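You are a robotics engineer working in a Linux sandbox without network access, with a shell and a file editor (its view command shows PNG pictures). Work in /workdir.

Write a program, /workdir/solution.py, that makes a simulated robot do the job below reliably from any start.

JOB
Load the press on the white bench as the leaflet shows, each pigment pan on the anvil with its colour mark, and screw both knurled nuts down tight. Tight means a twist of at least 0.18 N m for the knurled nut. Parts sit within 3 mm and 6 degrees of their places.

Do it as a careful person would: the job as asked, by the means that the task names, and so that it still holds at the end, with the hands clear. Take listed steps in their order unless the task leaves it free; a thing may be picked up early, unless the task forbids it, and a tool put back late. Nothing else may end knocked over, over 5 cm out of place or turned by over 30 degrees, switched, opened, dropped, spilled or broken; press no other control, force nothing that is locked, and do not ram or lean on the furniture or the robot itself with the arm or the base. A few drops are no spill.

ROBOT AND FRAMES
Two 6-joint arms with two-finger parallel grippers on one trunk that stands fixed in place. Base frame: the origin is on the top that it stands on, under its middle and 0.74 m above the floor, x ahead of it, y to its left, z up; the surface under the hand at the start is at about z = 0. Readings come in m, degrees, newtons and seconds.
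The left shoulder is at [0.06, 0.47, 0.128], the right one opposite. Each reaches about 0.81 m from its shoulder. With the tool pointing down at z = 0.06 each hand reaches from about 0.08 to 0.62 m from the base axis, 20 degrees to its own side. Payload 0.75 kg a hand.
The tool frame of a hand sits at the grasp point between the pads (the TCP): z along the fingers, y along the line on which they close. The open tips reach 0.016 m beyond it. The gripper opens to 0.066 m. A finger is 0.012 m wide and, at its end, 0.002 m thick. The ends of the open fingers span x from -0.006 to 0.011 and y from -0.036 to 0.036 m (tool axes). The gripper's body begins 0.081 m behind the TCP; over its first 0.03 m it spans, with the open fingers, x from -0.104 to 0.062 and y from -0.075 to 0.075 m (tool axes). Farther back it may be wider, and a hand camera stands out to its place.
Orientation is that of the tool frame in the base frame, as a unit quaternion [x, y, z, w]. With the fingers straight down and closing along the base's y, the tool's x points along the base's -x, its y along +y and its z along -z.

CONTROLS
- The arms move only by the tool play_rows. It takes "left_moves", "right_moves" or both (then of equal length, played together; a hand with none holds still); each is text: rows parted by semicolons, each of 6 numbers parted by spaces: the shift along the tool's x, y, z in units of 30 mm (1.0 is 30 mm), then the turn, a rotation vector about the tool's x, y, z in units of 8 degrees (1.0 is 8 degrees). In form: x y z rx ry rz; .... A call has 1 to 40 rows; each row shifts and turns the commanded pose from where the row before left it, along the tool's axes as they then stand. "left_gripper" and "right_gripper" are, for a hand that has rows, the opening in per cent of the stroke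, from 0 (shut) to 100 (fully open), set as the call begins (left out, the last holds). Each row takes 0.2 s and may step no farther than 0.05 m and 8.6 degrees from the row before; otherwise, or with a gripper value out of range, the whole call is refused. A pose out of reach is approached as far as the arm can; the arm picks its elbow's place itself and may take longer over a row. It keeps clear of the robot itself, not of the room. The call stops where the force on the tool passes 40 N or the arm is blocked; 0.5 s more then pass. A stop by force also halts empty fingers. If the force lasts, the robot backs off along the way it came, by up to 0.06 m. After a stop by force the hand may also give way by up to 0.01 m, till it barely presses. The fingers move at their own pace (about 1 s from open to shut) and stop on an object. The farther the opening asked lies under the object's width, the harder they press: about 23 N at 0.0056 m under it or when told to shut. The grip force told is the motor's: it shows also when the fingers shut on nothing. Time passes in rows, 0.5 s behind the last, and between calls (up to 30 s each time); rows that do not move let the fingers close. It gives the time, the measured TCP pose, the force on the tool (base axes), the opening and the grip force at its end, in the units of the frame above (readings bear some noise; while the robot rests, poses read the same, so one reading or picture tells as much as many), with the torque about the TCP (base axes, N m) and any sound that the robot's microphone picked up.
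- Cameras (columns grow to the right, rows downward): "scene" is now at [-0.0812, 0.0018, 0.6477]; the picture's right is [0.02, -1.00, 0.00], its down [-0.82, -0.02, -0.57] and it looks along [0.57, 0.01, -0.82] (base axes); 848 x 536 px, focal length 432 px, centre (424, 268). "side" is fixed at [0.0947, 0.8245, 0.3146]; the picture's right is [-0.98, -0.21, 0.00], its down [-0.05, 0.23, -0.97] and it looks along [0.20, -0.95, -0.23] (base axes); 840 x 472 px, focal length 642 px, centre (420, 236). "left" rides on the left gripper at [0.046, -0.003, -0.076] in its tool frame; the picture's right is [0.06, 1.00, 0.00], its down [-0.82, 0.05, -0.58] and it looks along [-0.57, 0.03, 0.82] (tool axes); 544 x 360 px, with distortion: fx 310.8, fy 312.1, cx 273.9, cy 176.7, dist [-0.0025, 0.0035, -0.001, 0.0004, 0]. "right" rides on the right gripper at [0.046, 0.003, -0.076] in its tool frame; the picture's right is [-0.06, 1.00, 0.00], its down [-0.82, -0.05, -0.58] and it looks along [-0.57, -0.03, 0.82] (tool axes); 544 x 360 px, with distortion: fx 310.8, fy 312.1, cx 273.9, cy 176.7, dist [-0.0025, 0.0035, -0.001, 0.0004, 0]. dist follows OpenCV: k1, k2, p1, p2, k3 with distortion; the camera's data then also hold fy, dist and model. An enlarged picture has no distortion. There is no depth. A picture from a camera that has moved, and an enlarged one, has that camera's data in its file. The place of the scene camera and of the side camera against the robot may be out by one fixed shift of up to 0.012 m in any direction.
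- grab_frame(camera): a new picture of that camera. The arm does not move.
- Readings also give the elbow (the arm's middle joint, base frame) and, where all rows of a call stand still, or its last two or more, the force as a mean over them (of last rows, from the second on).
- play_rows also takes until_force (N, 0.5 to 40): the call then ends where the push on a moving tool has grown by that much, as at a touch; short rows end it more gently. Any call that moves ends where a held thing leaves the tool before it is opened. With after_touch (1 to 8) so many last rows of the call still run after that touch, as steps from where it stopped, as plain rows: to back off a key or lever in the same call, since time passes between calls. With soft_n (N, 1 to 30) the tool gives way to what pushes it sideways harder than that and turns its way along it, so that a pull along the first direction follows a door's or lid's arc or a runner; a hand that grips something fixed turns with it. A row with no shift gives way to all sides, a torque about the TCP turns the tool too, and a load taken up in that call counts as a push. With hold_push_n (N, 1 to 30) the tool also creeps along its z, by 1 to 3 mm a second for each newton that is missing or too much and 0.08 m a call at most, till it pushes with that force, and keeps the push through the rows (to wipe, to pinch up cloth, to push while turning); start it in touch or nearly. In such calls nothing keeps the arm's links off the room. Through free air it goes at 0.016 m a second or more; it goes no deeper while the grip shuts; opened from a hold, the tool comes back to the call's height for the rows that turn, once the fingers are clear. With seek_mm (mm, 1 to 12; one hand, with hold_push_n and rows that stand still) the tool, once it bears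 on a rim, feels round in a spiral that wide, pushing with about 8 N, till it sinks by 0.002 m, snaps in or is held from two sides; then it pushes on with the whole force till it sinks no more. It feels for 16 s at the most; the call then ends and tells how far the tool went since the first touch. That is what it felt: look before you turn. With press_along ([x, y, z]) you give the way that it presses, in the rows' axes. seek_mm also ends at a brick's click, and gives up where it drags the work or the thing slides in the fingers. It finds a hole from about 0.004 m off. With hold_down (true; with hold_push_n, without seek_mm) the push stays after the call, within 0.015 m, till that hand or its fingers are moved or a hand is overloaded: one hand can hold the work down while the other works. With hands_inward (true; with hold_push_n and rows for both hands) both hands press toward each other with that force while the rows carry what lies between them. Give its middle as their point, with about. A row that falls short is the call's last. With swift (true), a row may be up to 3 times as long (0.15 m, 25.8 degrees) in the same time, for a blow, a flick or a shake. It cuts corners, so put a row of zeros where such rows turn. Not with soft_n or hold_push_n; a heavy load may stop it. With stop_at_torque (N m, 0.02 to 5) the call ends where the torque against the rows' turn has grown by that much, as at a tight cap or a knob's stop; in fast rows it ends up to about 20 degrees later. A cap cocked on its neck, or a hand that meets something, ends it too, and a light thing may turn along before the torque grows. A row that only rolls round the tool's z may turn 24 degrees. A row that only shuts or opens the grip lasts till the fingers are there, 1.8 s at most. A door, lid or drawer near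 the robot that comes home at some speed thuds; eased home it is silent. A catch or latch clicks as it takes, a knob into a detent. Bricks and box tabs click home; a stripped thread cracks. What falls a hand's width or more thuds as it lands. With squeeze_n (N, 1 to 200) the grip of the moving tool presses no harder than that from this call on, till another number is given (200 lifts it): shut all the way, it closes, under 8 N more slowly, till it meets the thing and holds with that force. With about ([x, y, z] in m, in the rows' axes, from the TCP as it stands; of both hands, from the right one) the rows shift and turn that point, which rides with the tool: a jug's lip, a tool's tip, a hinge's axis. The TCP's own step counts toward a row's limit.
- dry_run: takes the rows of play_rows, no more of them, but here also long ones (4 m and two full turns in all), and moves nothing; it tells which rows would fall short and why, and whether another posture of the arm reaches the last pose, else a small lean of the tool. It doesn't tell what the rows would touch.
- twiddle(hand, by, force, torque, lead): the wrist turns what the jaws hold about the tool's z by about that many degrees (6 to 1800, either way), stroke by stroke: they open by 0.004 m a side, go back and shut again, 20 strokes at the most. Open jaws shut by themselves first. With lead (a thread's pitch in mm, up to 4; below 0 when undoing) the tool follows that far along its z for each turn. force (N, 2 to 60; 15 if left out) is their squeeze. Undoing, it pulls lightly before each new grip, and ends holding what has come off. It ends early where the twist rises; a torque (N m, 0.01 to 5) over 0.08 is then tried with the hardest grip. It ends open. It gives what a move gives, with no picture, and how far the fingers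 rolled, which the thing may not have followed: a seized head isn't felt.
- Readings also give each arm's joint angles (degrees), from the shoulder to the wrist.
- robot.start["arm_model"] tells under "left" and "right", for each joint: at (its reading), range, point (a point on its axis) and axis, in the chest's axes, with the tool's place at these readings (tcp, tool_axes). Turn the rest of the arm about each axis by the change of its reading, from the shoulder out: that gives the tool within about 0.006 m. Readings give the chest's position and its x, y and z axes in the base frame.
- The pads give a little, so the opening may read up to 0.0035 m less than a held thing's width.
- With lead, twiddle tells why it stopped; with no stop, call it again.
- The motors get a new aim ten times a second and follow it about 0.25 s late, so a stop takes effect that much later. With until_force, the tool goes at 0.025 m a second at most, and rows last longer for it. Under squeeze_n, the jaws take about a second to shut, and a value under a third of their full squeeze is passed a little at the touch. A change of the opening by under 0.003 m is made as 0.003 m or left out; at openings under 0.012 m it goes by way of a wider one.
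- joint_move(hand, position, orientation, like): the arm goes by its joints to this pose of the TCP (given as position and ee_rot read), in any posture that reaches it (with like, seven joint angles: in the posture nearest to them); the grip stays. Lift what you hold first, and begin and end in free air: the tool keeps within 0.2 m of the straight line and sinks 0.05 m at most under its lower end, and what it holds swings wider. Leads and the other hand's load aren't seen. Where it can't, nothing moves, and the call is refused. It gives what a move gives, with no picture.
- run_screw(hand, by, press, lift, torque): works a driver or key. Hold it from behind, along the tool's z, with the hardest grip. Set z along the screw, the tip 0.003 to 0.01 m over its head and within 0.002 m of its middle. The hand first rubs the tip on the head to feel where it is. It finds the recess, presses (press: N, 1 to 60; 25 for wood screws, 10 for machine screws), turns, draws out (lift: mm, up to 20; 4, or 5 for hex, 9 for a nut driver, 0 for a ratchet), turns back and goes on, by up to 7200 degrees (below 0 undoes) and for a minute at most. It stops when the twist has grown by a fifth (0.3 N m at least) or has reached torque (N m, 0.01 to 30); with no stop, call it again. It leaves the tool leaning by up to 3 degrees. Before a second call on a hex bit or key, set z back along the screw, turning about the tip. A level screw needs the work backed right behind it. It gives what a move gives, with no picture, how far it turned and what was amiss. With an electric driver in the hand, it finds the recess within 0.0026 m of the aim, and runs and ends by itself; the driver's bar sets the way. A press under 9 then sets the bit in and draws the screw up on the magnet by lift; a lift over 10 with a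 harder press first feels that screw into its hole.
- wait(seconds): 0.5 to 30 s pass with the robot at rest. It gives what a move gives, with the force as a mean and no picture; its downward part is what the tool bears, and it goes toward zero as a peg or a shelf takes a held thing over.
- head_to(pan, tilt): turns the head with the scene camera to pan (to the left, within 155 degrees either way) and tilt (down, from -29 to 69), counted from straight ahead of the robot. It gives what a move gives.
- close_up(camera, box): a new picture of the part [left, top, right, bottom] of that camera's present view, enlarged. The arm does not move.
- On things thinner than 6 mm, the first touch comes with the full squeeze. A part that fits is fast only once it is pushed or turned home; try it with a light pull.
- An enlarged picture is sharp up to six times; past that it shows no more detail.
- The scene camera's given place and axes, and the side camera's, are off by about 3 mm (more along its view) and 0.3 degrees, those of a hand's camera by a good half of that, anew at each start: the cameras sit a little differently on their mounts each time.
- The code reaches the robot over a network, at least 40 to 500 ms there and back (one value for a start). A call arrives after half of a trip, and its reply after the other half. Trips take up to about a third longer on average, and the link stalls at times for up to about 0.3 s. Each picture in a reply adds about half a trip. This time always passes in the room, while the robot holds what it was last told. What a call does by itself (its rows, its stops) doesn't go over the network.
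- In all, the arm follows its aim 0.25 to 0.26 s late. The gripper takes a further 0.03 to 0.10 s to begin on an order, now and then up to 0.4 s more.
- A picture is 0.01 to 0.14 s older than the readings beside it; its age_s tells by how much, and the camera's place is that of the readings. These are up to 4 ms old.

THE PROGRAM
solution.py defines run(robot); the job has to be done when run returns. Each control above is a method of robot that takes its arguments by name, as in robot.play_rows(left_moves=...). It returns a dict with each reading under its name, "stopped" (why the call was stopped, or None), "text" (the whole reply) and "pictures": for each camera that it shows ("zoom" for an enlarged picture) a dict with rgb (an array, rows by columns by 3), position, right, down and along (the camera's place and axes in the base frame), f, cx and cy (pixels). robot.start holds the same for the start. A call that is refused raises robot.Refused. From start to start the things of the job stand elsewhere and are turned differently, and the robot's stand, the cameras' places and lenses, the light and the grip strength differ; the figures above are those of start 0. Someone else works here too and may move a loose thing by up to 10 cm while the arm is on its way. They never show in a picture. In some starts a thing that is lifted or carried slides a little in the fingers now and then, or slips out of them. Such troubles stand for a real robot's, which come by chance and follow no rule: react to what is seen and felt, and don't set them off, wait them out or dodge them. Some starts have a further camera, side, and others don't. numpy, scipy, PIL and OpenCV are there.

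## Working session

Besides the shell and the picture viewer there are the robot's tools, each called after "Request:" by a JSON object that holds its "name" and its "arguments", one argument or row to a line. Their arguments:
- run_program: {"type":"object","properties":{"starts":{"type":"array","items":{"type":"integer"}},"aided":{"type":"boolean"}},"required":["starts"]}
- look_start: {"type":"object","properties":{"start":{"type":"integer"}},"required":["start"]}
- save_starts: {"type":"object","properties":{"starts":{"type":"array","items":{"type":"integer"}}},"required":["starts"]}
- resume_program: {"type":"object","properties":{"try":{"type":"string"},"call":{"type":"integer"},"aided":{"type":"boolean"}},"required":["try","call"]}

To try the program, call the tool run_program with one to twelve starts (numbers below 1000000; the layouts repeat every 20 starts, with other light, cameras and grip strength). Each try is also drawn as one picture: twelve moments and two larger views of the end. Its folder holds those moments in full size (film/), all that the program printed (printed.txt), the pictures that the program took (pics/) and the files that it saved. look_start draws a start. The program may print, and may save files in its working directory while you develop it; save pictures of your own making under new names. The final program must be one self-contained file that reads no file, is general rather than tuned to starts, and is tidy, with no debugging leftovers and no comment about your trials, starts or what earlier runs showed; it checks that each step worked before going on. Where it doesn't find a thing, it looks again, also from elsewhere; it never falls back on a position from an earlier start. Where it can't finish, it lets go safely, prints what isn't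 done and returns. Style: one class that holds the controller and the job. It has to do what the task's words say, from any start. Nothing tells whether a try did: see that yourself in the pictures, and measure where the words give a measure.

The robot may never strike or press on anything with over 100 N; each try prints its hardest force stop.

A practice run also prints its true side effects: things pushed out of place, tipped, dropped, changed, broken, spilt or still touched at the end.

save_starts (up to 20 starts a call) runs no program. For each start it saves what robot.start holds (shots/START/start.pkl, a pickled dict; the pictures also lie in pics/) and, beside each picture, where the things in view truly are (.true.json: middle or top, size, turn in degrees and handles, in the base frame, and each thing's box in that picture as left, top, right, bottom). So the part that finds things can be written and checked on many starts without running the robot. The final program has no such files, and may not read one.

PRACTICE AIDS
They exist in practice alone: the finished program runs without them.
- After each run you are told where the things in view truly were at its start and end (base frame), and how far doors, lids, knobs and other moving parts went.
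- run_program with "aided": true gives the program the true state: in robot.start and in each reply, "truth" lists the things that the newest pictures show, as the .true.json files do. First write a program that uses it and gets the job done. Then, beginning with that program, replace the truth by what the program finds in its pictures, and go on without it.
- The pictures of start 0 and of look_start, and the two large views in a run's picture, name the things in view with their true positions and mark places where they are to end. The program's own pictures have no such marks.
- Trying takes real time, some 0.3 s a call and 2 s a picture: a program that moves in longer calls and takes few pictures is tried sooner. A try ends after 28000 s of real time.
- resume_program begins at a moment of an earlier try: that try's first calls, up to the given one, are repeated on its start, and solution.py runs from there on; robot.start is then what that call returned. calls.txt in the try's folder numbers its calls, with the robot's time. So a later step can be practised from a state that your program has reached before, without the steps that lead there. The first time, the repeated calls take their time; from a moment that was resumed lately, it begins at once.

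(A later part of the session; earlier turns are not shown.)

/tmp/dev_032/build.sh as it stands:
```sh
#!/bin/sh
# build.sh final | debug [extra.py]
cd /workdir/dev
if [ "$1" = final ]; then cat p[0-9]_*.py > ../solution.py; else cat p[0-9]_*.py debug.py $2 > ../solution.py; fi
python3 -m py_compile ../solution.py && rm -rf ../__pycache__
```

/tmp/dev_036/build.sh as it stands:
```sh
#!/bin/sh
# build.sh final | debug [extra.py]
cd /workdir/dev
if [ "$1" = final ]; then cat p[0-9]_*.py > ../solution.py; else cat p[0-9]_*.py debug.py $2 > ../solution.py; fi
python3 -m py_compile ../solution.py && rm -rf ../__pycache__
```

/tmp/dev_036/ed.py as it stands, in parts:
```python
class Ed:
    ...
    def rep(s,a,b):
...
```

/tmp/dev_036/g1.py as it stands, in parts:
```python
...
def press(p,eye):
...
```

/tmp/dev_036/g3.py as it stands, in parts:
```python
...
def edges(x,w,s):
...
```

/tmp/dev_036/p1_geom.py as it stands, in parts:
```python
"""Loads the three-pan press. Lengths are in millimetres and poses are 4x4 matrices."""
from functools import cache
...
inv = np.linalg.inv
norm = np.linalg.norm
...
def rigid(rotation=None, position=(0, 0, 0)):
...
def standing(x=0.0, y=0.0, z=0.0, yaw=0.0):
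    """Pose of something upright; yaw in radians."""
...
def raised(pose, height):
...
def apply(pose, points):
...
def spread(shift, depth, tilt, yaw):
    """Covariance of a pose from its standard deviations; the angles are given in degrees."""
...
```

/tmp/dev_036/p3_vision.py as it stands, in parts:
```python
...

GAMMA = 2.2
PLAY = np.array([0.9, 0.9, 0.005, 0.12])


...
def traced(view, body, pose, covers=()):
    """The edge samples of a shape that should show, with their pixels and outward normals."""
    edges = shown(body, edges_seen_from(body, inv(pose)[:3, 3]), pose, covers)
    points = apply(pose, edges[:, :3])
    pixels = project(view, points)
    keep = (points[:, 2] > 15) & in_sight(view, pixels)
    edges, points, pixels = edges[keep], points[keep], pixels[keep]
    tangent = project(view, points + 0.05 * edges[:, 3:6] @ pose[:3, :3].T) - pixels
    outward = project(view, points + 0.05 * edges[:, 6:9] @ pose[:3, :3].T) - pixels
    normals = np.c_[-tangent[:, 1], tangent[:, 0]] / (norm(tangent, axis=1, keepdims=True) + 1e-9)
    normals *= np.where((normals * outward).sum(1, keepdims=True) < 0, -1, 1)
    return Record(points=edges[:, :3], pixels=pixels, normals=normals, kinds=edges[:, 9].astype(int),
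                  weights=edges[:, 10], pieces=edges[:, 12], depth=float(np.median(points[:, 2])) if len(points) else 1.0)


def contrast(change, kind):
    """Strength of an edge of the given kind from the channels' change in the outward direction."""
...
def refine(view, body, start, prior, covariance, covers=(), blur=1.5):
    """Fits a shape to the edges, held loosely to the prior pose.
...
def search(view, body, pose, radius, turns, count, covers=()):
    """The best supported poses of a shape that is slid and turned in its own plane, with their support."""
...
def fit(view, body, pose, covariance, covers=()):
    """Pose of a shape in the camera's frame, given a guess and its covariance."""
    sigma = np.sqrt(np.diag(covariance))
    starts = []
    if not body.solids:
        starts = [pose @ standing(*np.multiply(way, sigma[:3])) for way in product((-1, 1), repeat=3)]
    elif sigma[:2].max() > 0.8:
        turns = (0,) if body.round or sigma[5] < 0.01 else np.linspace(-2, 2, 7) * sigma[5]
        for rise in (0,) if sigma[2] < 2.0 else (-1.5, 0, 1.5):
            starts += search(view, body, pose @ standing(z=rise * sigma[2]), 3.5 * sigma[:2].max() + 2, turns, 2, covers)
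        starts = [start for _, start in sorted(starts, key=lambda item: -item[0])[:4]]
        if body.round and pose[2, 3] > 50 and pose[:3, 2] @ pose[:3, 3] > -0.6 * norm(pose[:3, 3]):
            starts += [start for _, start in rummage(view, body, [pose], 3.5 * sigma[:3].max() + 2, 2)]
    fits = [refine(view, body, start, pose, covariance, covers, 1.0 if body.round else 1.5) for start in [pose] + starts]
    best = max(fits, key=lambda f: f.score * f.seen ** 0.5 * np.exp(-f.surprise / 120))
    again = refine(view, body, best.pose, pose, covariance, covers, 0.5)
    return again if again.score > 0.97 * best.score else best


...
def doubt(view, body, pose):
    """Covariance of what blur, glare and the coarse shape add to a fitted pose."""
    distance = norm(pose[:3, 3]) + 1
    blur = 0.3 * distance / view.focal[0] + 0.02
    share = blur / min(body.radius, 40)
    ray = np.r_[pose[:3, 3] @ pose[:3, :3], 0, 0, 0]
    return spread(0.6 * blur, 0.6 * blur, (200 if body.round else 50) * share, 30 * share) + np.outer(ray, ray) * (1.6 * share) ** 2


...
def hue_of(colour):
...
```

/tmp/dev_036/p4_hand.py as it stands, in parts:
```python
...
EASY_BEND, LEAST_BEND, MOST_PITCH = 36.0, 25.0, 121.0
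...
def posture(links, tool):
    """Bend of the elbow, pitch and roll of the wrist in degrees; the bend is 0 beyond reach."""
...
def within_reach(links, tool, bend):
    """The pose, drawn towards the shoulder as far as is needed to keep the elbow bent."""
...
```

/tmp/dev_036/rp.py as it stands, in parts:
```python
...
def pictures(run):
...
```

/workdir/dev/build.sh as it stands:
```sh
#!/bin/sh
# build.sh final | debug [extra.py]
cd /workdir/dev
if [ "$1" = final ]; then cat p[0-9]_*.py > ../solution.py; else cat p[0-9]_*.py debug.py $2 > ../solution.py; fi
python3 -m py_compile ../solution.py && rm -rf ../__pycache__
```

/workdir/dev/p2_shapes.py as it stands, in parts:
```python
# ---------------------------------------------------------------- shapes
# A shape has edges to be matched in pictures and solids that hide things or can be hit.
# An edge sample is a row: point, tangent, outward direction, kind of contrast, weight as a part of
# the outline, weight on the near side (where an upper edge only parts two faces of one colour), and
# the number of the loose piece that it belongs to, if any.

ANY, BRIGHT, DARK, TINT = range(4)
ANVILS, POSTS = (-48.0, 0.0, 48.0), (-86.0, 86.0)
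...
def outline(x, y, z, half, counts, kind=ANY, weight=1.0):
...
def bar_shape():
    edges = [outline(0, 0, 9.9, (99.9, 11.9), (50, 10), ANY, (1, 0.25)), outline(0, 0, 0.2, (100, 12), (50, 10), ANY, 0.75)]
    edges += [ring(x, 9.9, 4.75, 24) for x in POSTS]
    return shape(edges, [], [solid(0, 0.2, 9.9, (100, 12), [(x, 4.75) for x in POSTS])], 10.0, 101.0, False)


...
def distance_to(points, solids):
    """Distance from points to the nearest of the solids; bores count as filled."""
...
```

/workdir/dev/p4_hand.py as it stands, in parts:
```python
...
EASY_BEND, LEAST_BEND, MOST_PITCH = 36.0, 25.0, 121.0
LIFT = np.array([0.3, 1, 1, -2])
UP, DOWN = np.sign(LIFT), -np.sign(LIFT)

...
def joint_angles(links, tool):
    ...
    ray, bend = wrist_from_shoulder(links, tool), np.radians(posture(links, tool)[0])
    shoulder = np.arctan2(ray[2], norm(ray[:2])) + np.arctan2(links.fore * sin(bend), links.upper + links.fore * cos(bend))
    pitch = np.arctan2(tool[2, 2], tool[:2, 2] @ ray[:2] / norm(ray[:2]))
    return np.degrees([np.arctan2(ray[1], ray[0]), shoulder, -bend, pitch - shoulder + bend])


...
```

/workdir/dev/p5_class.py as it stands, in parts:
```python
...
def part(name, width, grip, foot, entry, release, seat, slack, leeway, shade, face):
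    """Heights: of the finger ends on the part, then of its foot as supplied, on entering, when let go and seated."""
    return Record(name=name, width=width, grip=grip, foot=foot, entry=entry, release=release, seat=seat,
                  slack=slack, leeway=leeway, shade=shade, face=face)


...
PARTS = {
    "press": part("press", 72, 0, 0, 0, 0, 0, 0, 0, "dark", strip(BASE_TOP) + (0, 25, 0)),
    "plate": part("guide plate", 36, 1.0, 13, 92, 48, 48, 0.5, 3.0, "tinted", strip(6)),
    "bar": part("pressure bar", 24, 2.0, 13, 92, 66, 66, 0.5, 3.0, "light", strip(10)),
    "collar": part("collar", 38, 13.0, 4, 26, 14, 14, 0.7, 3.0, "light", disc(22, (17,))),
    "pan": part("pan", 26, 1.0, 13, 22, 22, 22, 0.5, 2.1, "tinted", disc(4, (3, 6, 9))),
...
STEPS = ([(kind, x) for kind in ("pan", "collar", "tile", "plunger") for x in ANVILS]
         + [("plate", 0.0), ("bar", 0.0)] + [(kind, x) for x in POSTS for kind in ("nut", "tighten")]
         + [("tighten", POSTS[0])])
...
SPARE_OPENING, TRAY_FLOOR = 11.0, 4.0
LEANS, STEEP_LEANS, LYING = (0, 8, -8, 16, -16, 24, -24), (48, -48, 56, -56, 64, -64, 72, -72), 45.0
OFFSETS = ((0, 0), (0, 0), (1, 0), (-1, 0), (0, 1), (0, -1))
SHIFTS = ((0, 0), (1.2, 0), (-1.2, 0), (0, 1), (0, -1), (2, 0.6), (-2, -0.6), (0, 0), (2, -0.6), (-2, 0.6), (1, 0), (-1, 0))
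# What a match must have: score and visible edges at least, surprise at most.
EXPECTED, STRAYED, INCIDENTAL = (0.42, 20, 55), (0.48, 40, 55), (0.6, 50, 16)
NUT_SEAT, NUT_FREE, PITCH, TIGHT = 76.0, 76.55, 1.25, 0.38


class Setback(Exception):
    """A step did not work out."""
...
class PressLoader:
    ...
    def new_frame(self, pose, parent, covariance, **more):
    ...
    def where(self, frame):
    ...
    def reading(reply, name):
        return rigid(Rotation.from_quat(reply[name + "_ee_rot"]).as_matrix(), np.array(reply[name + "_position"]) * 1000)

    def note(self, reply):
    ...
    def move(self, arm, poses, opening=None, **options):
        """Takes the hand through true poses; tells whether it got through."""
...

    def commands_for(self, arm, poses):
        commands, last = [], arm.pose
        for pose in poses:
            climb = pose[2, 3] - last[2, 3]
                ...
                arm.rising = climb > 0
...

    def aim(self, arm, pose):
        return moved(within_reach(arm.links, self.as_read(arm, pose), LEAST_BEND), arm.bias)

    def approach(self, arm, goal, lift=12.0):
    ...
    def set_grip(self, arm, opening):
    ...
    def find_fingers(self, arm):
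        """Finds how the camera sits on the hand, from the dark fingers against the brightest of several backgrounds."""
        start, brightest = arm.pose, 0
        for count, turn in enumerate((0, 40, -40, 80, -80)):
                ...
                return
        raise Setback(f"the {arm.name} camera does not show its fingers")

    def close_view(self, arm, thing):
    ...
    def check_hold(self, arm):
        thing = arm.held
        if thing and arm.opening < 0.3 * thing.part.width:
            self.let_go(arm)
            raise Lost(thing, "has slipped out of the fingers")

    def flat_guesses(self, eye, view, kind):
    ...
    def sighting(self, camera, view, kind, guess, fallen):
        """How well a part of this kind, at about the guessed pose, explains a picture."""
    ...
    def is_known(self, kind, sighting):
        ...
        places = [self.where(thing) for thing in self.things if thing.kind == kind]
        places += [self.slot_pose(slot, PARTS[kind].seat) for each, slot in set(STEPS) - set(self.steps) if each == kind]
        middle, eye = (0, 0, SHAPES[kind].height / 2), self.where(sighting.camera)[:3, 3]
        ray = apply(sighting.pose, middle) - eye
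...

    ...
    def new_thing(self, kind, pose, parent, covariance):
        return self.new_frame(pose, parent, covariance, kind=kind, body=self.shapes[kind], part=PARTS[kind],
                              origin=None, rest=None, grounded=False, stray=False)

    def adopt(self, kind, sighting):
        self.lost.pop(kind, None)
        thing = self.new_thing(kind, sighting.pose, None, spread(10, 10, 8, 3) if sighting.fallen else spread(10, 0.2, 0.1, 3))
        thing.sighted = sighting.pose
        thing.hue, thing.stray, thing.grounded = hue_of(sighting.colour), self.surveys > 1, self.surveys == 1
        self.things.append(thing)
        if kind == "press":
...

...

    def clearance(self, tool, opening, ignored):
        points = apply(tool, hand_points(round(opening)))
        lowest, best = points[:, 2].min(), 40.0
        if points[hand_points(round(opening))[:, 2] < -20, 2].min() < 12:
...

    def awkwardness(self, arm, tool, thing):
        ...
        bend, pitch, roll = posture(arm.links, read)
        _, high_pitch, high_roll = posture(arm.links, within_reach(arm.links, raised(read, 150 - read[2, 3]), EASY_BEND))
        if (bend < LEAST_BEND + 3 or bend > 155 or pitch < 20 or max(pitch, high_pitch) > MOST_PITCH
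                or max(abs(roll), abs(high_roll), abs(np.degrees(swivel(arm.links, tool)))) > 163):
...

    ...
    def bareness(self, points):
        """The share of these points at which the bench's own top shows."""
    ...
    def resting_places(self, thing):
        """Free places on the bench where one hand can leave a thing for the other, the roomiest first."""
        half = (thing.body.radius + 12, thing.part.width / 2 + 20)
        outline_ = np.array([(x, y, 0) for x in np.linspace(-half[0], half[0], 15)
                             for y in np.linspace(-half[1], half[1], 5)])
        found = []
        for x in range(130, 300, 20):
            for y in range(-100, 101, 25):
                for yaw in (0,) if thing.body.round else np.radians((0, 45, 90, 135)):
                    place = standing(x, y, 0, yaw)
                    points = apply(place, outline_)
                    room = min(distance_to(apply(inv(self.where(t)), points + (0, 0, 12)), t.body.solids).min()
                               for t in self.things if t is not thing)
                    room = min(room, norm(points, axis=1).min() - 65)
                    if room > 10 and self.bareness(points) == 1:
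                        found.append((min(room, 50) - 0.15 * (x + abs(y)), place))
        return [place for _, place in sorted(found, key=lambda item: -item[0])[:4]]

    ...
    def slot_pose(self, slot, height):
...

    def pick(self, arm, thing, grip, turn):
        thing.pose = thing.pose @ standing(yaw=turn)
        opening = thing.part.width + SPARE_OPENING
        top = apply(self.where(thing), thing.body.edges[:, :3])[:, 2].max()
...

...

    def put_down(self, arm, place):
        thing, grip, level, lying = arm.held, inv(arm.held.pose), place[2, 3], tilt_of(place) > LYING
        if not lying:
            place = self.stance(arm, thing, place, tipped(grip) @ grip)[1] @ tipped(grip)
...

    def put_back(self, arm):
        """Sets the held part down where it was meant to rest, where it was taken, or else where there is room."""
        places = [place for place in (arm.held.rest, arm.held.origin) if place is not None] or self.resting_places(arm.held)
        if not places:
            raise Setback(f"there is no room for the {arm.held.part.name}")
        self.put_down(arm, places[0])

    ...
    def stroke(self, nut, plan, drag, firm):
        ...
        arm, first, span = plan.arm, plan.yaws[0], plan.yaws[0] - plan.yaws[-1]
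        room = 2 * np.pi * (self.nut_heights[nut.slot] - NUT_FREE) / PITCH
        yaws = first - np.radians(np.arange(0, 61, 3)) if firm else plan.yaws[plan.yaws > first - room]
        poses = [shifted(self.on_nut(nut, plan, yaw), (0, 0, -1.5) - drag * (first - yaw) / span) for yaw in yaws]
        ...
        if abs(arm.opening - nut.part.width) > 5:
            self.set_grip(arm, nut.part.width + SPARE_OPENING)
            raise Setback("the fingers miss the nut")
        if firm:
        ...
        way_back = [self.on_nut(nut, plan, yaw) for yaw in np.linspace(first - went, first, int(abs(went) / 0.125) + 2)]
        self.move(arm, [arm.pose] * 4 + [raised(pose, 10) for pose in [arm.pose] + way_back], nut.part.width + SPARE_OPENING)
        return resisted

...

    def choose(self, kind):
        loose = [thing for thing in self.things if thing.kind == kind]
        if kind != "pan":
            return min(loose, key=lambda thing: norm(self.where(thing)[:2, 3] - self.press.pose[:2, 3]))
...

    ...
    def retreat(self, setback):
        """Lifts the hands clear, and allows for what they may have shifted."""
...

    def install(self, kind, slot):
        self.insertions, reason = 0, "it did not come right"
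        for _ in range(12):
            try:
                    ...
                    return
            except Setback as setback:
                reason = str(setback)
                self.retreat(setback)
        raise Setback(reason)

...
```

```bash
cd /workdir/dev; cp -r /workdir/dev /tmp/dev_037; python3 - <<'E'
from ed import Ed
with Ed('p1_geom.py') as e:
    e.rep('''"""Loads the three-pan press. Lengths are in millimetres and poses are 4x4 matrices."""''',
'''"""Loads the three-pan press as its leaflet shows and screws both knurled nuts tight.

The parts are found by matching their known shapes to the edges in the pictures. Every match corrects one joint
estimate of the hands, the cameras and the things, which makes up for the errors of the arms' own readings.
Lengths are in millimetres and poses are 4x4 matrices.
"""''')
with Ed('p2_shapes.py') as e:
    e.rep('''    edges = [outline(0, 0, 9.9, (99.9, 11.9), (50, 10), ANY, (1, 0.25)), outline(0, 0, 0.2, (100, 12), (50, 10), ANY, 0.75)]
''','''    edges = [outline(0, 0, 9.9, (99.9, 11.9), (50, 10), ANY, (1, 0.25)),
             outline(0, 0, 0.2, (100, 12), (50, 10), ANY, 0.75)]
''')
    e.rep('''# A shape has edges to be matched in pictures and solids that hide things or can be hit.
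''','''# A shape has edges and round walls to be matched in pictures, and solids that hide things or can be hit.
''')
    e.rep('''# the number of the loose piece that it belongs to, if any.
''','''# the number of the loose piece that it belongs to, if any.
# A wall is: x of its axis, lower and upper end, radius, number of samples, kind of contrast.
''')
with Ed('p3_vision.py') as e:
    e.rep('''GAMMA = 2.2
PLAY = np.array([0.9, 0.9, 0.005, 0.12])
''','''GAMMA = 2.2
PLAY = np.array([0.9, 0.9, 0.005, 0.12])  # of a piece in the press: along x and y, in yaw and in outline
''')
    e.rep('''                  weights=edges[:, 10], pieces=edges[:, 12], depth=float(np.median(points[:, 2])) if len(points) else 1.0)
''','''                  weights=edges[:, 10], pieces=edges[:, 12], depth=np.median(points[:, 2]) if len(points) else 1.0)
''')
    e.rep('''        for rise in (0,) if sigma[2] < 2.0 else (-1.5, 0, 1.5):
            starts += search(view, body, pose @ standing(z=rise * sigma[2]), 3.5 * sigma[:2].max() + 2, turns, 2, covers)
''','''        radius = 3.5 * sigma[:2].max() + 2
        for rise in (0,) if sigma[2] < 2.0 else (-1.5, 0, 1.5):
            starts += search(view, body, pose @ standing(z=rise * sigma[2]), radius, turns, 2, covers)
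''')
    e.rep('''    fits = [refine(view, body, start, pose, covariance, covers, 1.0 if body.round else 1.5) for start in [pose] + starts]
''','''    blur = 1.0 if body.round else 1.5
    fits = [refine(view, body, start, pose, covariance, covers, blur) for start in [pose] + starts]
''')
    e.rep('''    return spread(0.6 * blur, 0.6 * blur, (200 if body.round else 50) * share, 30 * share) + np.outer(ray, ray) * (1.6 * share) ** 2
''','''    tilt = (200 if body.round else 50) * share
    return spread(0.6 * blur, 0.6 * blur, tilt, 30 * share) + np.outer(ray, ray) * (1.6 * share) ** 2
''')
with Ed('p4_hand.py') as e:
    e.rep('''    shoulder = np.arctan2(ray[2], norm(ray[:2])) + np.arctan2(links.fore * sin(bend), links.upper + links.fore * cos(bend))
''','''    shoulder = np.arctan2(ray[2], norm(ray[:2]))
    shoulder += np.arctan2(links.fore * sin(bend), links.upper + links.fore * cos(bend))
''')
    e.rep('''LIFT = np.array([0.3, 1, 1, -2])
''','''LIFT = np.array([0.3, 1, 1, -2])  # how base, shoulder, elbow and wrist share in a small lift
''')
with Ed('p5_class.py') as e:
    e.rep('''    """Heights: of the finger ends on the part, then of its foot as supplied, on entering, when let go and seated."""
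''','''    """How a kind of part is handled and recognised.

    grip is the height of the finger ends on it; foot, entry, release and seat are the heights of its foot as
    supplied, on entering its slot, when let go and seated. slack is how near it must be brought, leeway how near it
    must be seen afterwards. shade is the colour that shows at the points of its face.
    """
''')
    e.rep('''OFFSETS = ((0, 0), (0, 0), (1, 0), (-1, 0), (0, 1), (0, -1))
SHIFTS = ((0, 0), (1.2, 0), (-1.2, 0), (0, 1), (0, -1), (2, 0.6), (-2, -0.6), (0, 0), (2, -0.6), (-2, 0.6), (1, 0), (-1, 0))
''','''# How successive aims differ, along and across the press: on entering a slot, and on the way down the posts.
OFFSETS = ((0, 0), (0, 0), (1, 0), (-1, 0), (0, 1), (0, -1))
SHIFTS = ((0, 0), (1.2, 0), (-1.2, 0), (0, 1), (0, -1), (2, 0.6), (-2, -0.6),
          (0, 0), (2, -0.6), (-2, 0.6), (1, 0), (-1, 0))
''')
    e.rep('''NUT_SEAT, NUT_FREE, PITCH, TIGHT = 76.0, 76.55, 1.25, 0.38
''','''NUT_SEAT, NUT_FREE, PITCH = 76.0, 76.55, 1.25
TIGHT = 0.38  # N m as read, which leaves room for the wrist's friction
''')
    e.rep('''        return rigid(Rotation.from_quat(reply[name + "_ee_rot"]).as_matrix(), np.array(reply[name + "_position"]) * 1000)
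''','''        rotation = Rotation.from_quat(reply[name + "_ee_rot"]).as_matrix()
        return rigid(rotation, np.array(reply[name + "_position"]) * 1000)
''')
    e.rep('''        places += [self.slot_pose(slot, PARTS[kind].seat) for each, slot in set(STEPS) - set(self.steps) if each == kind]
''','''        filled = [slot for each, slot in STEPS if each == kind and (each, slot) not in self.steps]
        places += [self.slot_pose(slot, PARTS[kind].seat) for slot in filled]
''')
    e.rep('''        return self.new_frame(pose, parent, covariance, kind=kind, body=self.shapes[kind], part=PARTS[kind],
                              origin=None, rest=None, grounded=False, stray=False)
''','''        """A thing is grounded while it stands level off the press, and stray if it had to be found again."""
        return self.new_frame(pose, parent, covariance, kind=kind, body=self.shapes[kind], part=PARTS[kind],
                              origin=None, rest=None, grounded=False, stray=False)
''')
    e.rep('''        thing = self.new_thing(kind, sighting.pose, None, spread(10, 10, 8, 3) if sighting.fallen else spread(10, 0.2, 0.1, 3))
        thing.sighted = sighting.pose
        thing.hue, thing.stray, thing.grounded = hue_of(sighting.colour), self.surveys > 1, self.surveys == 1
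''','''        covariance = spread(10, 10, 8, 3) if sighting.fallen else spread(10, 0.2, 0.1, 3)
        thing = self.new_thing(kind, sighting.pose, None, covariance)
        thing.sighted, thing.hue = sighting.pose, hue_of(sighting.colour)
        thing.stray, thing.grounded = self.surveys > 1, self.surveys == 1
''')
    e.rep('''        _, high_pitch, high_roll = posture(arm.links, within_reach(arm.links, raised(read, 150 - read[2, 3]), EASY_BEND))
''','''        high = within_reach(arm.links, raised(read, 150 - read[2, 3]), EASY_BEND)
        _, high_pitch, high_roll = posture(arm.links, high)
''')
    e.rep('''        places = [place for place in (arm.held.rest, arm.held.origin) if place is not None] or self.resting_places(arm.held)
        if not places:
            raise Setback(f"there is no room for the {arm.held.part.name}")
''','''        thing = arm.held
        places = [place for place in (thing.rest, thing.origin) if place is not None] or self.resting_places(thing)
        if not places:
            raise Setback(f"there is no room for the {thing.part.name}")
''')
    e.rep('''        self.move(arm, [arm.pose] * 4 + [raised(pose, 10) for pose in [arm.pose] + way_back], nut.part.width + SPARE_OPENING)
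''','''        self.move(arm, [arm.pose] * 4 + [raised(pose, 10) for pose in [arm.pose] + way_back], opening)
''')
    e.rep('''        room = 2 * np.pi * (self.nut_heights[nut.slot] - NUT_FREE) / PITCH
''','''        opening, room = nut.part.width + SPARE_OPENING, 2 * np.pi * (self.nut_heights[nut.slot] - NUT_FREE) / PITCH
''')
    e.rep('''            self.set_grip(arm, nut.part.width + SPARE_OPENING)
            raise Setback("the fingers miss''','''            self.set_grip(arm, opening)
            raise Setback("the fingers miss''')
    e.rep('''        outline_ = np.array([(x, y, 0) for x in np.linspace(-half[0], half[0], 15)
                             for y in np.linspace(-half[1], half[1], 5)])
        found = []
        for x in range(130, 300, 20):
            for y in range(-100, 101, 25):
                for yaw in (0,) if thing.body.round else np.radians((0, 45, 90, 135)):
                    place = standing(x, y, 0, yaw)
                    points = apply(place, outline_)
                    room = min(distance_to(apply(inv(self.where(t)), points + (0, 0, 12)), t.body.solids).min()
                               for t in self.things if t is not thing)
                    room = min(room, norm(points, axis=1).min() - 65)
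                    if room > 10 and self.bareness(points) == 1:
                        found.append((min(room, 50) - 0.15 * (x + abs(y)), place))
''','''        footprint = list(product(np.linspace(-half[0], half[0], 15), np.linspace(-half[1], half[1], 5), [0]))
        yaws, found = (0,) if thing.body.round else np.radians((0, 45, 90, 135)), []
        for x, y, yaw in product(range(130, 300, 20), range(-100, 101, 25), yaws):
            place = standing(x, y, 0, yaw)
            points = apply(place, footprint)
            gaps = [distance_to(apply(inv(self.where(other)), points + (0, 0, 12)), other.body.solids).min()
                    for other in self.things if other is not thing]
            room = min(gaps + [norm(points, axis=1).min() - 65])
            if room > 10 and self.bareness(points) == 1:
                found.append((min(room, 50) - 0.15 * (x + abs(y)), place))
''')
    e.rep('''        """Finds how the camera sits on the hand, from the dark fingers against the brightest of several backgrounds."""
''','''        """Refines how the camera sits on the hand, from the dark fingers against the brightest of some backgrounds."""
''')
    e.rep('''        raise Setback(f"the {arm.name} camera does not show its fingers")
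''','')
    e.rep('''    def install(self, kind, slot):
        self.insertions''','''    def install(self, kind, slot):
        """Works on one step of the leaflet until it is seen to be done."""
        self.insertions''')
    e.rep('''            except Setback as setback:
                reason = str(setback)''','''            except (Setback, self.robot.Refused) as setback:
                reason = str(setback)''')
    e.rep('''                except Setback as setback:
                    self.retreat(setback)
''','''                except (Setback, self.robot.Refused) as setback:
                    self.retreat(setback)
''')
    e.rep('''        except Setback as setback:
            left =''','''        except (Setback, self.robot.Refused) as setback:
            left =''')
    e.rep('''    def pick(self, arm, thing, grip, turn):
''','''    def pick(self, arm, thing, grip, turn):
        """Closes in on a thing with two looks, grips it and lifts it."""
''')
    e.rep('''    def put_down(self, arm, place):
''','''    def put_down(self, arm, place):
        """Lowers the held thing till it bears on its place, and looks at it after letting go."""
''')
    e.rep('''    def choose(self, kind):
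''','''    def choose(self, kind):
        """The part for the next slot: the pan whose colour goes with its mark, or else the nearest one."""
''')
    e.rep('''    def clearance(self, tool, opening, ignored):
''','''    def clearance(self, tool, opening, ignored):
        """The least distance between the hand and anything but the ignored thing."""
''')
    e.rep('''    def aim(self, arm, pose):
''','''    def aim(self, arm, pose):
        """What to command for a true pose, with the bias that earlier misses have built up."""
''')
    e.rep('''    def commands_for(self, arm, poses):
''','''    def commands_for(self, arm, poses):
        """Commands for true poses; where the hand turns from sinking to rising or back, so does the joints' lead."""
''')
E
sh build.sh final; awk 'length>120 {print FILENAME": "FNR": "length": "$0}' p[0-9]_*.py; wc -l ../solution.py
```

```text
1842 ../solution.py
```

```bash
cd /workdir/dev; sh build.sh debug; python3 -c "import ast;ast.parse(open('/workdir/solution.py').read())"; ls ../runs | tail -3
```

```text
037_start34
037_start35
037_start38
```

Request:
{"name": "run_program", "arguments": {
  "starts": [39,20,23,24,26,33]
}}

```text
start 39: the program ran to its end; ended at 1843 s after 809 calls; force stops 0; side effects: none; picture: runs/038_start39/film.png
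truly, at the start (base frame, m): three pan press middle [0.326, 0.013, 0.046], turned 151.0 degrees; pan of loose green pigment middle [0.261, 0.211, 0.015], turned -94.0 degrees; die collar middle [0.352, 0.349, 0.015], turned -94.0 degrees; pressing tile middle [0.431, 0.343, 0.014], turned -94.0 degrees; brass plunger middle [0.262, -0.24, 0.021], turned -90.0 degrees; pan of loose purple pigment middle [0.272, 0.355, 0.015], turned -94.0 degrees; die collar middle [0.346, 0.277, 0.015], turned -94.0 degrees; pressing tile middle [0.426, 0.272, 0.014], turned -94.0 degrees; brass plunger middle [0.262, -0.3, 0.021], turned -90.0 degrees; pan of loose orange pigment middle [0.267, 0.283, 0.015], turned -94.0 degrees; die collar middle [0.341, 0.205, 0.015], turned -94.0 degrees; pressing tile middle [0.421, 0.2, 0.014], turned -94.0 degrees; brass plunger middle [0.262, -0.36, 0.021], turned -90.0 degrees; guide plate middle [0.392, -0.191, 0.022], turned -86.0 degrees; pressure bar middle [0.447, -0.3, 0.018], turned -90.0 degrees; knurled nut middle [0.315, -0.26, 0.012], turned -90.0 degrees
truly, at the end (base frame, m): three pan press middle [0.326, 0.013, 0.046], turned 151.0 degrees; pan of loose green pigment middle [0.367, -0.011, 0.024], turned -77.0 degrees; die collar middle [0.284, 0.036, 0.025], turned -88.0 degrees; pressing tile middle [0.284, 0.035, 0.029], turned -106.0 degrees; brass plunger middle [0.368, -0.011, 0.049], turned -119.0 degrees; pan of loose purple pigment middle [0.326, 0.013, 0.024], turned -81.0 degrees; die collar middle [0.326, 0.012, 0.025], turned -69.0 degrees; pressing tile middle [0.326, 0.013, 0.029], turned -100.0 degrees; brass plunger middle [0.327, 0.013, 0.049], turned -90.0 degrees; pan of loose orange pigment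 middle [0.284, 0.035, 0.024], turned -78.0 degrees; die collar middle [0.368, -0.011, 0.025], turned -62.0 degrees; pressing tile middle [0.368, -0.011, 0.029], turned -92.0 degrees; brass plunger middle [0.285, 0.036, 0.049], turned 0.0 degrees; guide plate middle [0.327, 0.013, 0.057], turned 151.0 degrees; pressure bar middle [0.327, 0.014, 0.071], turned 151.0 degrees; knurled nut middle [0.402, -0.029, 0.083], turned -125.0 degrees
The press is loaded and both nuts are tight.

start 20: the program ran to its end; ended at 915 s after 430 calls; force stops 0; side effects: none; picture: runs/038_start20/film.png
truly, at the start (base frame, m): three pan press middle [0.297, -0.035, 0.046], turned 151.0 degrees; pan of loose green pigment middle [0.248, 0.177, 0.015], turned -97.0 degrees; die collar middle [0.345, 0.31, 0.015], turned -97.0 degrees; pressing tile middle [0.424, 0.3, 0.014], turned -97.0 degrees; brass plunger middle [0.27, -0.265, 0.021], turned -89.0 degrees; pan of loose purple pigment middle [0.265, 0.32, 0.015], turned -97.0 degrees; die collar middle [0.336, 0.238, 0.015], turned -97.0 degrees; pressing tile middle [0.415, 0.229, 0.014], turned -97.0 degrees; brass plunger middle [0.272, -0.325, 0.021], turned -89.0 degrees; pan of loose orange pigment middle [0.257, 0.248, 0.015], turned -97.0 degrees; die collar middle [0.327, 0.167, 0.015], turned -97.0 degrees; pressing tile middle [0.407, 0.157, 0.014], turned -97.0 degrees; brass plunger middle [0.273, -0.385, 0.021], turned -89.0 degrees; guide plate middle [0.389, -0.322, 0.022], turned -89.0 degrees; pressure bar middle [0.457, -0.321, 0.018], turned -89.0 degrees; knurled nut middle [0.324, -0.284, 0.012], turned -89.0 degrees
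truly, at the end (base frame, m): three pan press middle [0.297, -0.035, 0.046], turned 151.0 degrees; pan of loose green pigment middle [0.338, -0.058, 0.024], turned -94.0 degrees; die collar middle [0.255, -0.012, 0.025], turned -96.0 degrees; pressing tile middle [0.493, 0.213, 0.014], turned -97.0 degrees; brass plunger middle [0.27, -0.265, 0.021], turned -89.0 degrees; pan of loose purple pigment middle [0.296, -0.036, 0.024], turned -111.0 degrees; die collar middle [0.296, -0.035, 0.025], turned -80.0 degrees; pressing tile middle [0.486, 0.141, 0.014], turned -97.0 degrees; brass plunger middle [0.272, -0.325, 0.021], turned -89.0 degrees; pan of loose orange pigment middle [0.254, -0.012, 0.024], turned -81.0 degrees; die collar middle [0.338, -0.058, 0.025], turned -81.0 degrees; pressing tile middle [0.417, -0.004, 0.004], turned -126.0 degrees; brass plunger middle [0.273, -0.385, 0.021], turned -89.0 degrees; guide plate middle [0.389, -0.322, 0.022], turned -89.0 degrees; pressure bar middle [0.457, -0.321, 0.018], turned -89.0 degrees; knurled nut middle [0.324, -0.284, 0.012], turned -89.0 degrees
Not finished (the left hand is held up). Still to do: tile, tile, tile, plunger, plunger, plunger, guide plate, pressure bar, knurled nut, tightening, knurled nut, tightening, tightening

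start 23: the program ran to its end; ended at 2106 s after 851 calls; force stops 0; side effects: none; picture: runs/038_start23/film.png
truly, at the start (base frame, m): three pan press middle [0.279, 0.058, 0.046], turned -147.0 degrees; pan of loose green pigment middle [0.212, 0.257, 0.015], turned -97.0 degrees; die collar middle [0.308, 0.391, 0.015], turned -97.0 degrees; pressing tile middle [0.387, 0.382, 0.014], turned -97.0 degrees; brass plunger middle [0.221, -0.198, 0.021], turned -93.0 degrees; pan of loose purple pigment middle [0.228, 0.4, 0.015], turned -97.0 degrees; die collar middle [0.299, 0.32, 0.015], turned -97.0 degrees; pressing tile middle [0.379, 0.31, 0.014], turned -97.0 degrees; brass plunger middle [0.218, -0.258, 0.021], turned -93.0 degrees; pan of loose orange pigment middle [0.22, 0.329, 0.015], turned -97.0 degrees; die collar middle [0.291, 0.248, 0.015], turned -97.0 degrees; pressing tile middle [0.371, 0.239, 0.014], turned -97.0 degrees; brass plunger middle [0.215, -0.318, 0.021], turned -93.0 degrees; guide plate middle [0.335, -0.264, 0.022], turned -93.0 degrees; pressure bar middle [0.403, -0.268, 0.018], turned -93.0 degrees; knurled nut middle [0.273, -0.221, 0.012], turned -93.0 degrees
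truly, at the end (base frame, m): three pan press middle [0.28, 0.058, 0.046], turned -147.0 degrees; pan of loose green pigment middle [0.32, 0.084, 0.024], turned -22.0 degrees; die collar middle [0.239, 0.032, 0.025], turned 132.0 degrees; pressing tile middle [0.238, 0.033, 0.029], turned 131.0 degrees; brass plunger middle [0.32, 0.085, 0.049], turned -90.0 degrees; pan of loose purple pigment middle [0.28, 0.058, 0.024], turned 164.0 degrees; die collar middle [0.28, 0.058, 0.025], turned 173.0 degrees; pressing tile middle [0.28, 0.058, 0.029], turned -123.0 degrees; brass plunger middle [0.279, 0.058, 0.049], turned -90.0 degrees; pan of loose orange pigment middle [0.239, 0.032, 0.024], turned 155.0 degrees; die collar middle [0.32, 0.084, 0.025], turned -19.0 degrees; pressing tile middle [0.32, 0.084, 0.029], turned -18.0 degrees; brass plunger middle [0.24, 0.033, 0.049], turned -90.0 degrees; guide plate middle [0.28, 0.059, 0.057], turned -147.0 degrees; pressure bar middle [0.279, 0.057, 0.071], turned -147.0 degrees; knurled nut middle [0.352, 0.104, 0.083], turned -58.0 degrees
The press is loaded and both nuts are tight.

start 24: the program ran to its end; ended at 1825 s after 800 calls; force stops 0; side effects: none; picture: runs/038_start24/film.png
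truly, at the start (base frame, m): three pan press middle [0.22, -0.041, 0.046], turned 144.0 degrees; pan of loose green pigment middle [0.269, 0.169, 0.015], turned -92.0 degrees; die collar middle [0.354, 0.31, 0.015], turned -92.0 degrees; pressing tile middle [0.434, 0.308, 0.014], turned -92.0 degrees; brass plunger middle [0.262, -0.247, 0.021], turned -92.0 degrees; pan of loose purple pigment middle [0.274, 0.313, 0.015], turned -92.0 degrees; die collar middle [0.351, 0.238, 0.015], turned -92.0 degrees; pressing tile middle [0.431, 0.236, 0.014], turned -92.0 degrees; brass plunger middle [0.259, -0.307, 0.021], turned -92.0 degrees; pan of loose orange pigment middle [0.271, 0.241, 0.015], turned -92.0 degrees; die collar middle [0.349, 0.166, 0.015], turned -92.0 degrees; pressing tile middle [0.429, 0.164, 0.014], turned -92.0 degrees; brass plunger middle [0.257, -0.367, 0.021], turned -92.0 degrees; guide plate middle [0.376, -0.312, 0.022], turned -92.0 degrees; pressure bar middle [0.444, -0.315, 0.018], turned -92.0 degrees; knurled nut middle [0.314, -0.269, 0.012], turned -92.0 degrees
truly, at the end (base frame, m): three pan press middle [0.22, -0.041, 0.046], turned 144.0 degrees; pan of loose green pigment middle [0.258, -0.069, 0.024], turned -79.0 degrees; die collar middle [0.182, -0.012, 0.025], turned -113.0 degrees; pressing tile middle [0.182, -0.012, 0.029], turned -99.0 degrees; brass plunger middle [0.26, -0.068, 0.049], turned -8.0 degrees; pan of loose purple pigment middle [0.22, -0.041, 0.024], turned -97.0 degrees; die collar middle [0.221, -0.041, 0.025], turned -68.0 degrees; pressing tile middle [0.221, -0.042, 0.029], turned -111.0 degrees; brass plunger middle [0.221, -0.04, 0.049], turned -23.0 degrees; pan of loose orange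 pigment middle [0.181, -0.012, 0.024], turned -82.0 degrees; die collar middle [0.259, -0.069, 0.025], turned -67.0 degrees; pressing tile middle [0.259, -0.069, 0.029], turned -97.0 degrees; brass plunger middle [0.182, -0.012, 0.049], turned 37.0 degrees; guide plate middle [0.221, -0.04, 0.057], turned -36.0 degrees; pressure bar middle [0.221, -0.041, 0.071], turned -36.0 degrees; knurled nut middle [0.29, -0.091, 0.083], turned -107.0 degrees
The press is loaded and both nuts are tight.

start 26: the program ran to its end; ended at 1694 s after 802 calls; force stops 0; side effects: none; picture: runs/038_start26/film.png
truly, at the start (base frame, m): three pan press middle [0.24, -0.006, 0.046], turned -162.0 degrees; pan of loose green pigment middle [0.263, 0.164, 0.015], turned -82.0 degrees; die collar middle [0.323, 0.318, 0.015], turned -82.0 degrees; pressing tile middle [0.402, 0.329, 0.014], turned -82.0 degrees; brass plunger middle [0.265, -0.248, 0.021], turned -94.0 degrees; pan of loose purple pigment middle [0.243, 0.307, 0.015], turned -82.0 degrees; die collar middle [0.333, 0.246, 0.015], turned -82.0 degrees; pressing tile middle [0.412, 0.258, 0.014], turned -82.0 degrees; brass plunger middle [0.261, -0.308, 0.021], turned -94.0 degrees; pan of loose orange pigment middle [0.253, 0.235, 0.015], turned -82.0 degrees; die collar middle [0.343, 0.175, 0.015], turned -82.0 degrees; pressing tile middle [0.422, 0.186, 0.014], turned -82.0 degrees; brass plunger middle [0.257, -0.367, 0.021], turned -94.0 degrees; guide plate middle [0.378, -0.315, 0.022], turned -94.0 degrees; pressure bar middle [0.445, -0.319, 0.018], turned -94.0 degrees; knurled nut middle [0.316, -0.271, 0.012], turned -94.0 degrees
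truly, at the end (base frame, m): three pan press middle [0.24, -0.007, 0.046], turned -163.0 degrees; pan of loose green pigment middle [0.285, 0.008, 0.024], turned -20.0 degrees; die collar middle [0.195, -0.022, 0.025], turned 145.0 degrees; pressing tile middle [0.194, -0.021, 0.029], turned 146.0 degrees; brass plunger middle [0.287, 0.008, 0.049], turned -137.0 degrees; pan of loose purple pigment middle [0.24, -0.007, 0.024], turned -64.0 degrees; die collar middle [0.24, -0.007, 0.025], turned -3.0 degrees; pressing tile middle [0.239, -0.008, 0.029], turned -109.0 degrees; brass plunger middle [0.241, -0.007, 0.049], turned -123.0 degrees; pan of loose orange pigment middle [0.194, -0.022, 0.024], turned 146.0 degrees; die collar middle [0.286, 0.008, 0.025], turned -4.0 degrees; pressing tile middle [0.285, 0.009, 0.029], turned -16.0 degrees; brass plunger middle [0.194, -0.021, 0.049], turned -107.0 degrees; guide plate middle [0.241, -0.007, 0.057], turned -162.0 degrees; pressure bar middle [0.24, -0.008, 0.071], turned -163.0 degrees; knurled nut middle [0.322, 0.019, 0.083], turned -105.0 degrees
The press is loaded and both nuts are tight.

start 33: the program ran to its end; ended at 2182 s after 985 calls; force stops 0; side effects: none; picture: runs/038_start33/film.png
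truly, at the start (base frame, m): three pan press middle [0.377, -0.041, 0.046], turned 6.0 degrees; pan of loose green pigment middle [0.25, 0.185, 0.015], turned -84.0 degrees; die collar middle [0.314, 0.337, 0.015], turned -84.0 degrees; pressing tile middle [0.394, 0.345, 0.014], turned -84.0 degrees; brass plunger middle [0.259, -0.246, 0.021], turned -90.0 degrees; pan of loose purple pigment middle [0.235, 0.328, 0.015], turned -84.0 degrees; die collar middle [0.322, 0.265, 0.015], turned -84.0 degrees; pressing tile middle [0.401, 0.274, 0.014], turned -84.0 degrees; brass plunger middle [0.259, -0.306, 0.021], turned -90.0 degrees; pan of loose orange pigment middle [0.242, 0.257, 0.015], turned -84.0 degrees; die collar middle [0.329, 0.194, 0.015], turned -84.0 degrees; pressing tile middle [0.409, 0.202, 0.014], turned -84.0 degrees; brass plunger middle [0.259, -0.366, 0.021], turned -90.0 degrees; guide plate middle [0.372, -0.268, 0.022], turned 85.0 degrees; pressure bar middle [0.444, -0.306, 0.018], turned -90.0 degrees; knurled nut middle [0.312, -0.266, 0.012], turned -90.0 degrees
truly, at the end (base frame, m): three pan press middle [0.377, -0.042, 0.046], turned 5.0 degrees; pan of loose green pigment middle [0.328, -0.046, 0.024], turned -141.0 degrees; die collar middle [0.425, -0.036, 0.025], turned 169.0 degrees; pressing tile middle [0.425, -0.035, 0.029], turned -80.0 degrees; brass plunger middle [0.329, -0.046, 0.049], turned -146.0 degrees; pan of loose purple pigment middle [0.377, -0.042, 0.024], turned -68.0 degrees; die collar middle [0.377, -0.043, 0.025], turned -49.0 degrees; pressing tile middle [0.378, -0.043, 0.029], turned -97.0 degrees; brass plunger middle [0.376, -0.042, 0.049], turned -144.0 degrees; pan of loose orange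 pigment middle [0.425, -0.036, 0.024], turned -95.0 degrees; die collar middle [0.328, -0.046, 0.025], turned -34.0 degrees; pressing tile middle [0.327, -0.046, 0.029], turned -152.0 degrees; brass plunger middle [0.425, -0.037, 0.049], turned -84.0 degrees; guide plate middle [0.377, -0.042, 0.057], turned 6.0 degrees; pressure bar middle [0.377, -0.041, 0.071], turned -175.0 degrees; knurled nut middle [0.291, -0.05, 0.083], turned -94.0 degrees
The press is loaded and both nuts are tight.
```

```bash
cd /workdir/dev; python3 sm.py ../runs/038_start20 | cut -c1-200 | head -70
```

```text
== ../runs/038_start20
 | 14 pan l16 [0.6 0.1 -0.4] t0.1 | 61 pan l8 [1. -0. -0.4] t0.3 | 102 pan l0 [-0.9 0.6 0.] t0.2
 | 141 collar l16 [1. 0. -0.3] t0.2 | 175 collar l8 [1. 0.7 -0.5] t0.5 | 206 collar l0 [0. 0.3 -0.3] t0.5
 | 237 tile l16 l16
    273/590 !! play_rows stopped in row 11 (left hand): the held thing left the tool; the commanded pose is now the measured one {'heard': 'thud'}
    274/592 SETBACK the tile has slipped out of the fingers
    281/599 NOTE found [('tile', [396, 70, 10], 0)]
    285/612 NOTE lies tile [402. 72. 3.] tilt 0 on press [-47. -150.] True
    l16
    293/632 SETBACK the left hand is held up
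    298/638 NOTE lies tile [402. 71. 2.] tilt 0 on press [-48. -146.] True
    l16
    305/655 SETBACK the left hand is held up
    310/661 NOTE lies tile [402. 67. 2.] tilt 0 on press [-50. -142.] True
    l16
    318/680 SETBACK the left hand is held up
    323/686 NOTE lies tile [402. 62. 2.] tilt 0 on press [-53. -138.] True
    l16
    335/716 SETBACK the left hand is held up
    340/721 NOTE lies tile [403. 55. 2.] tilt 0 on press [-57. -132.] True
    l16
    349/744 SETBACK the left hand is held up
    354/749 NOTE lies tile [403. 47. 2.] tilt 0 on press [-62. -124.] True
    l16
    367/781 SETBACK the left hand is held up
    372/787 NOTE lies tile [404. 38. 2.] tilt 0 on press [-67. -117.] True
    l16
    382/812 SETBACK the left hand is held up
    387/817 NOTE lies tile [405. 28. 2.] tilt 0 on press [-73. -109.] True
    l16
    394/835 SETBACK the left hand is held up
    399/840 NOTE lies tile [406. 21. 2.] tilt 0 on press [-77. -103.] True
    l16
    406/858 SETBACK the left hand is held up
    411/864 NOTE lies tile [406. 13. 2.] tilt 0 on press [-82. -96.] True
    l16
    428/907 SETBACK the left hand is held up
    430/915 END
   
```

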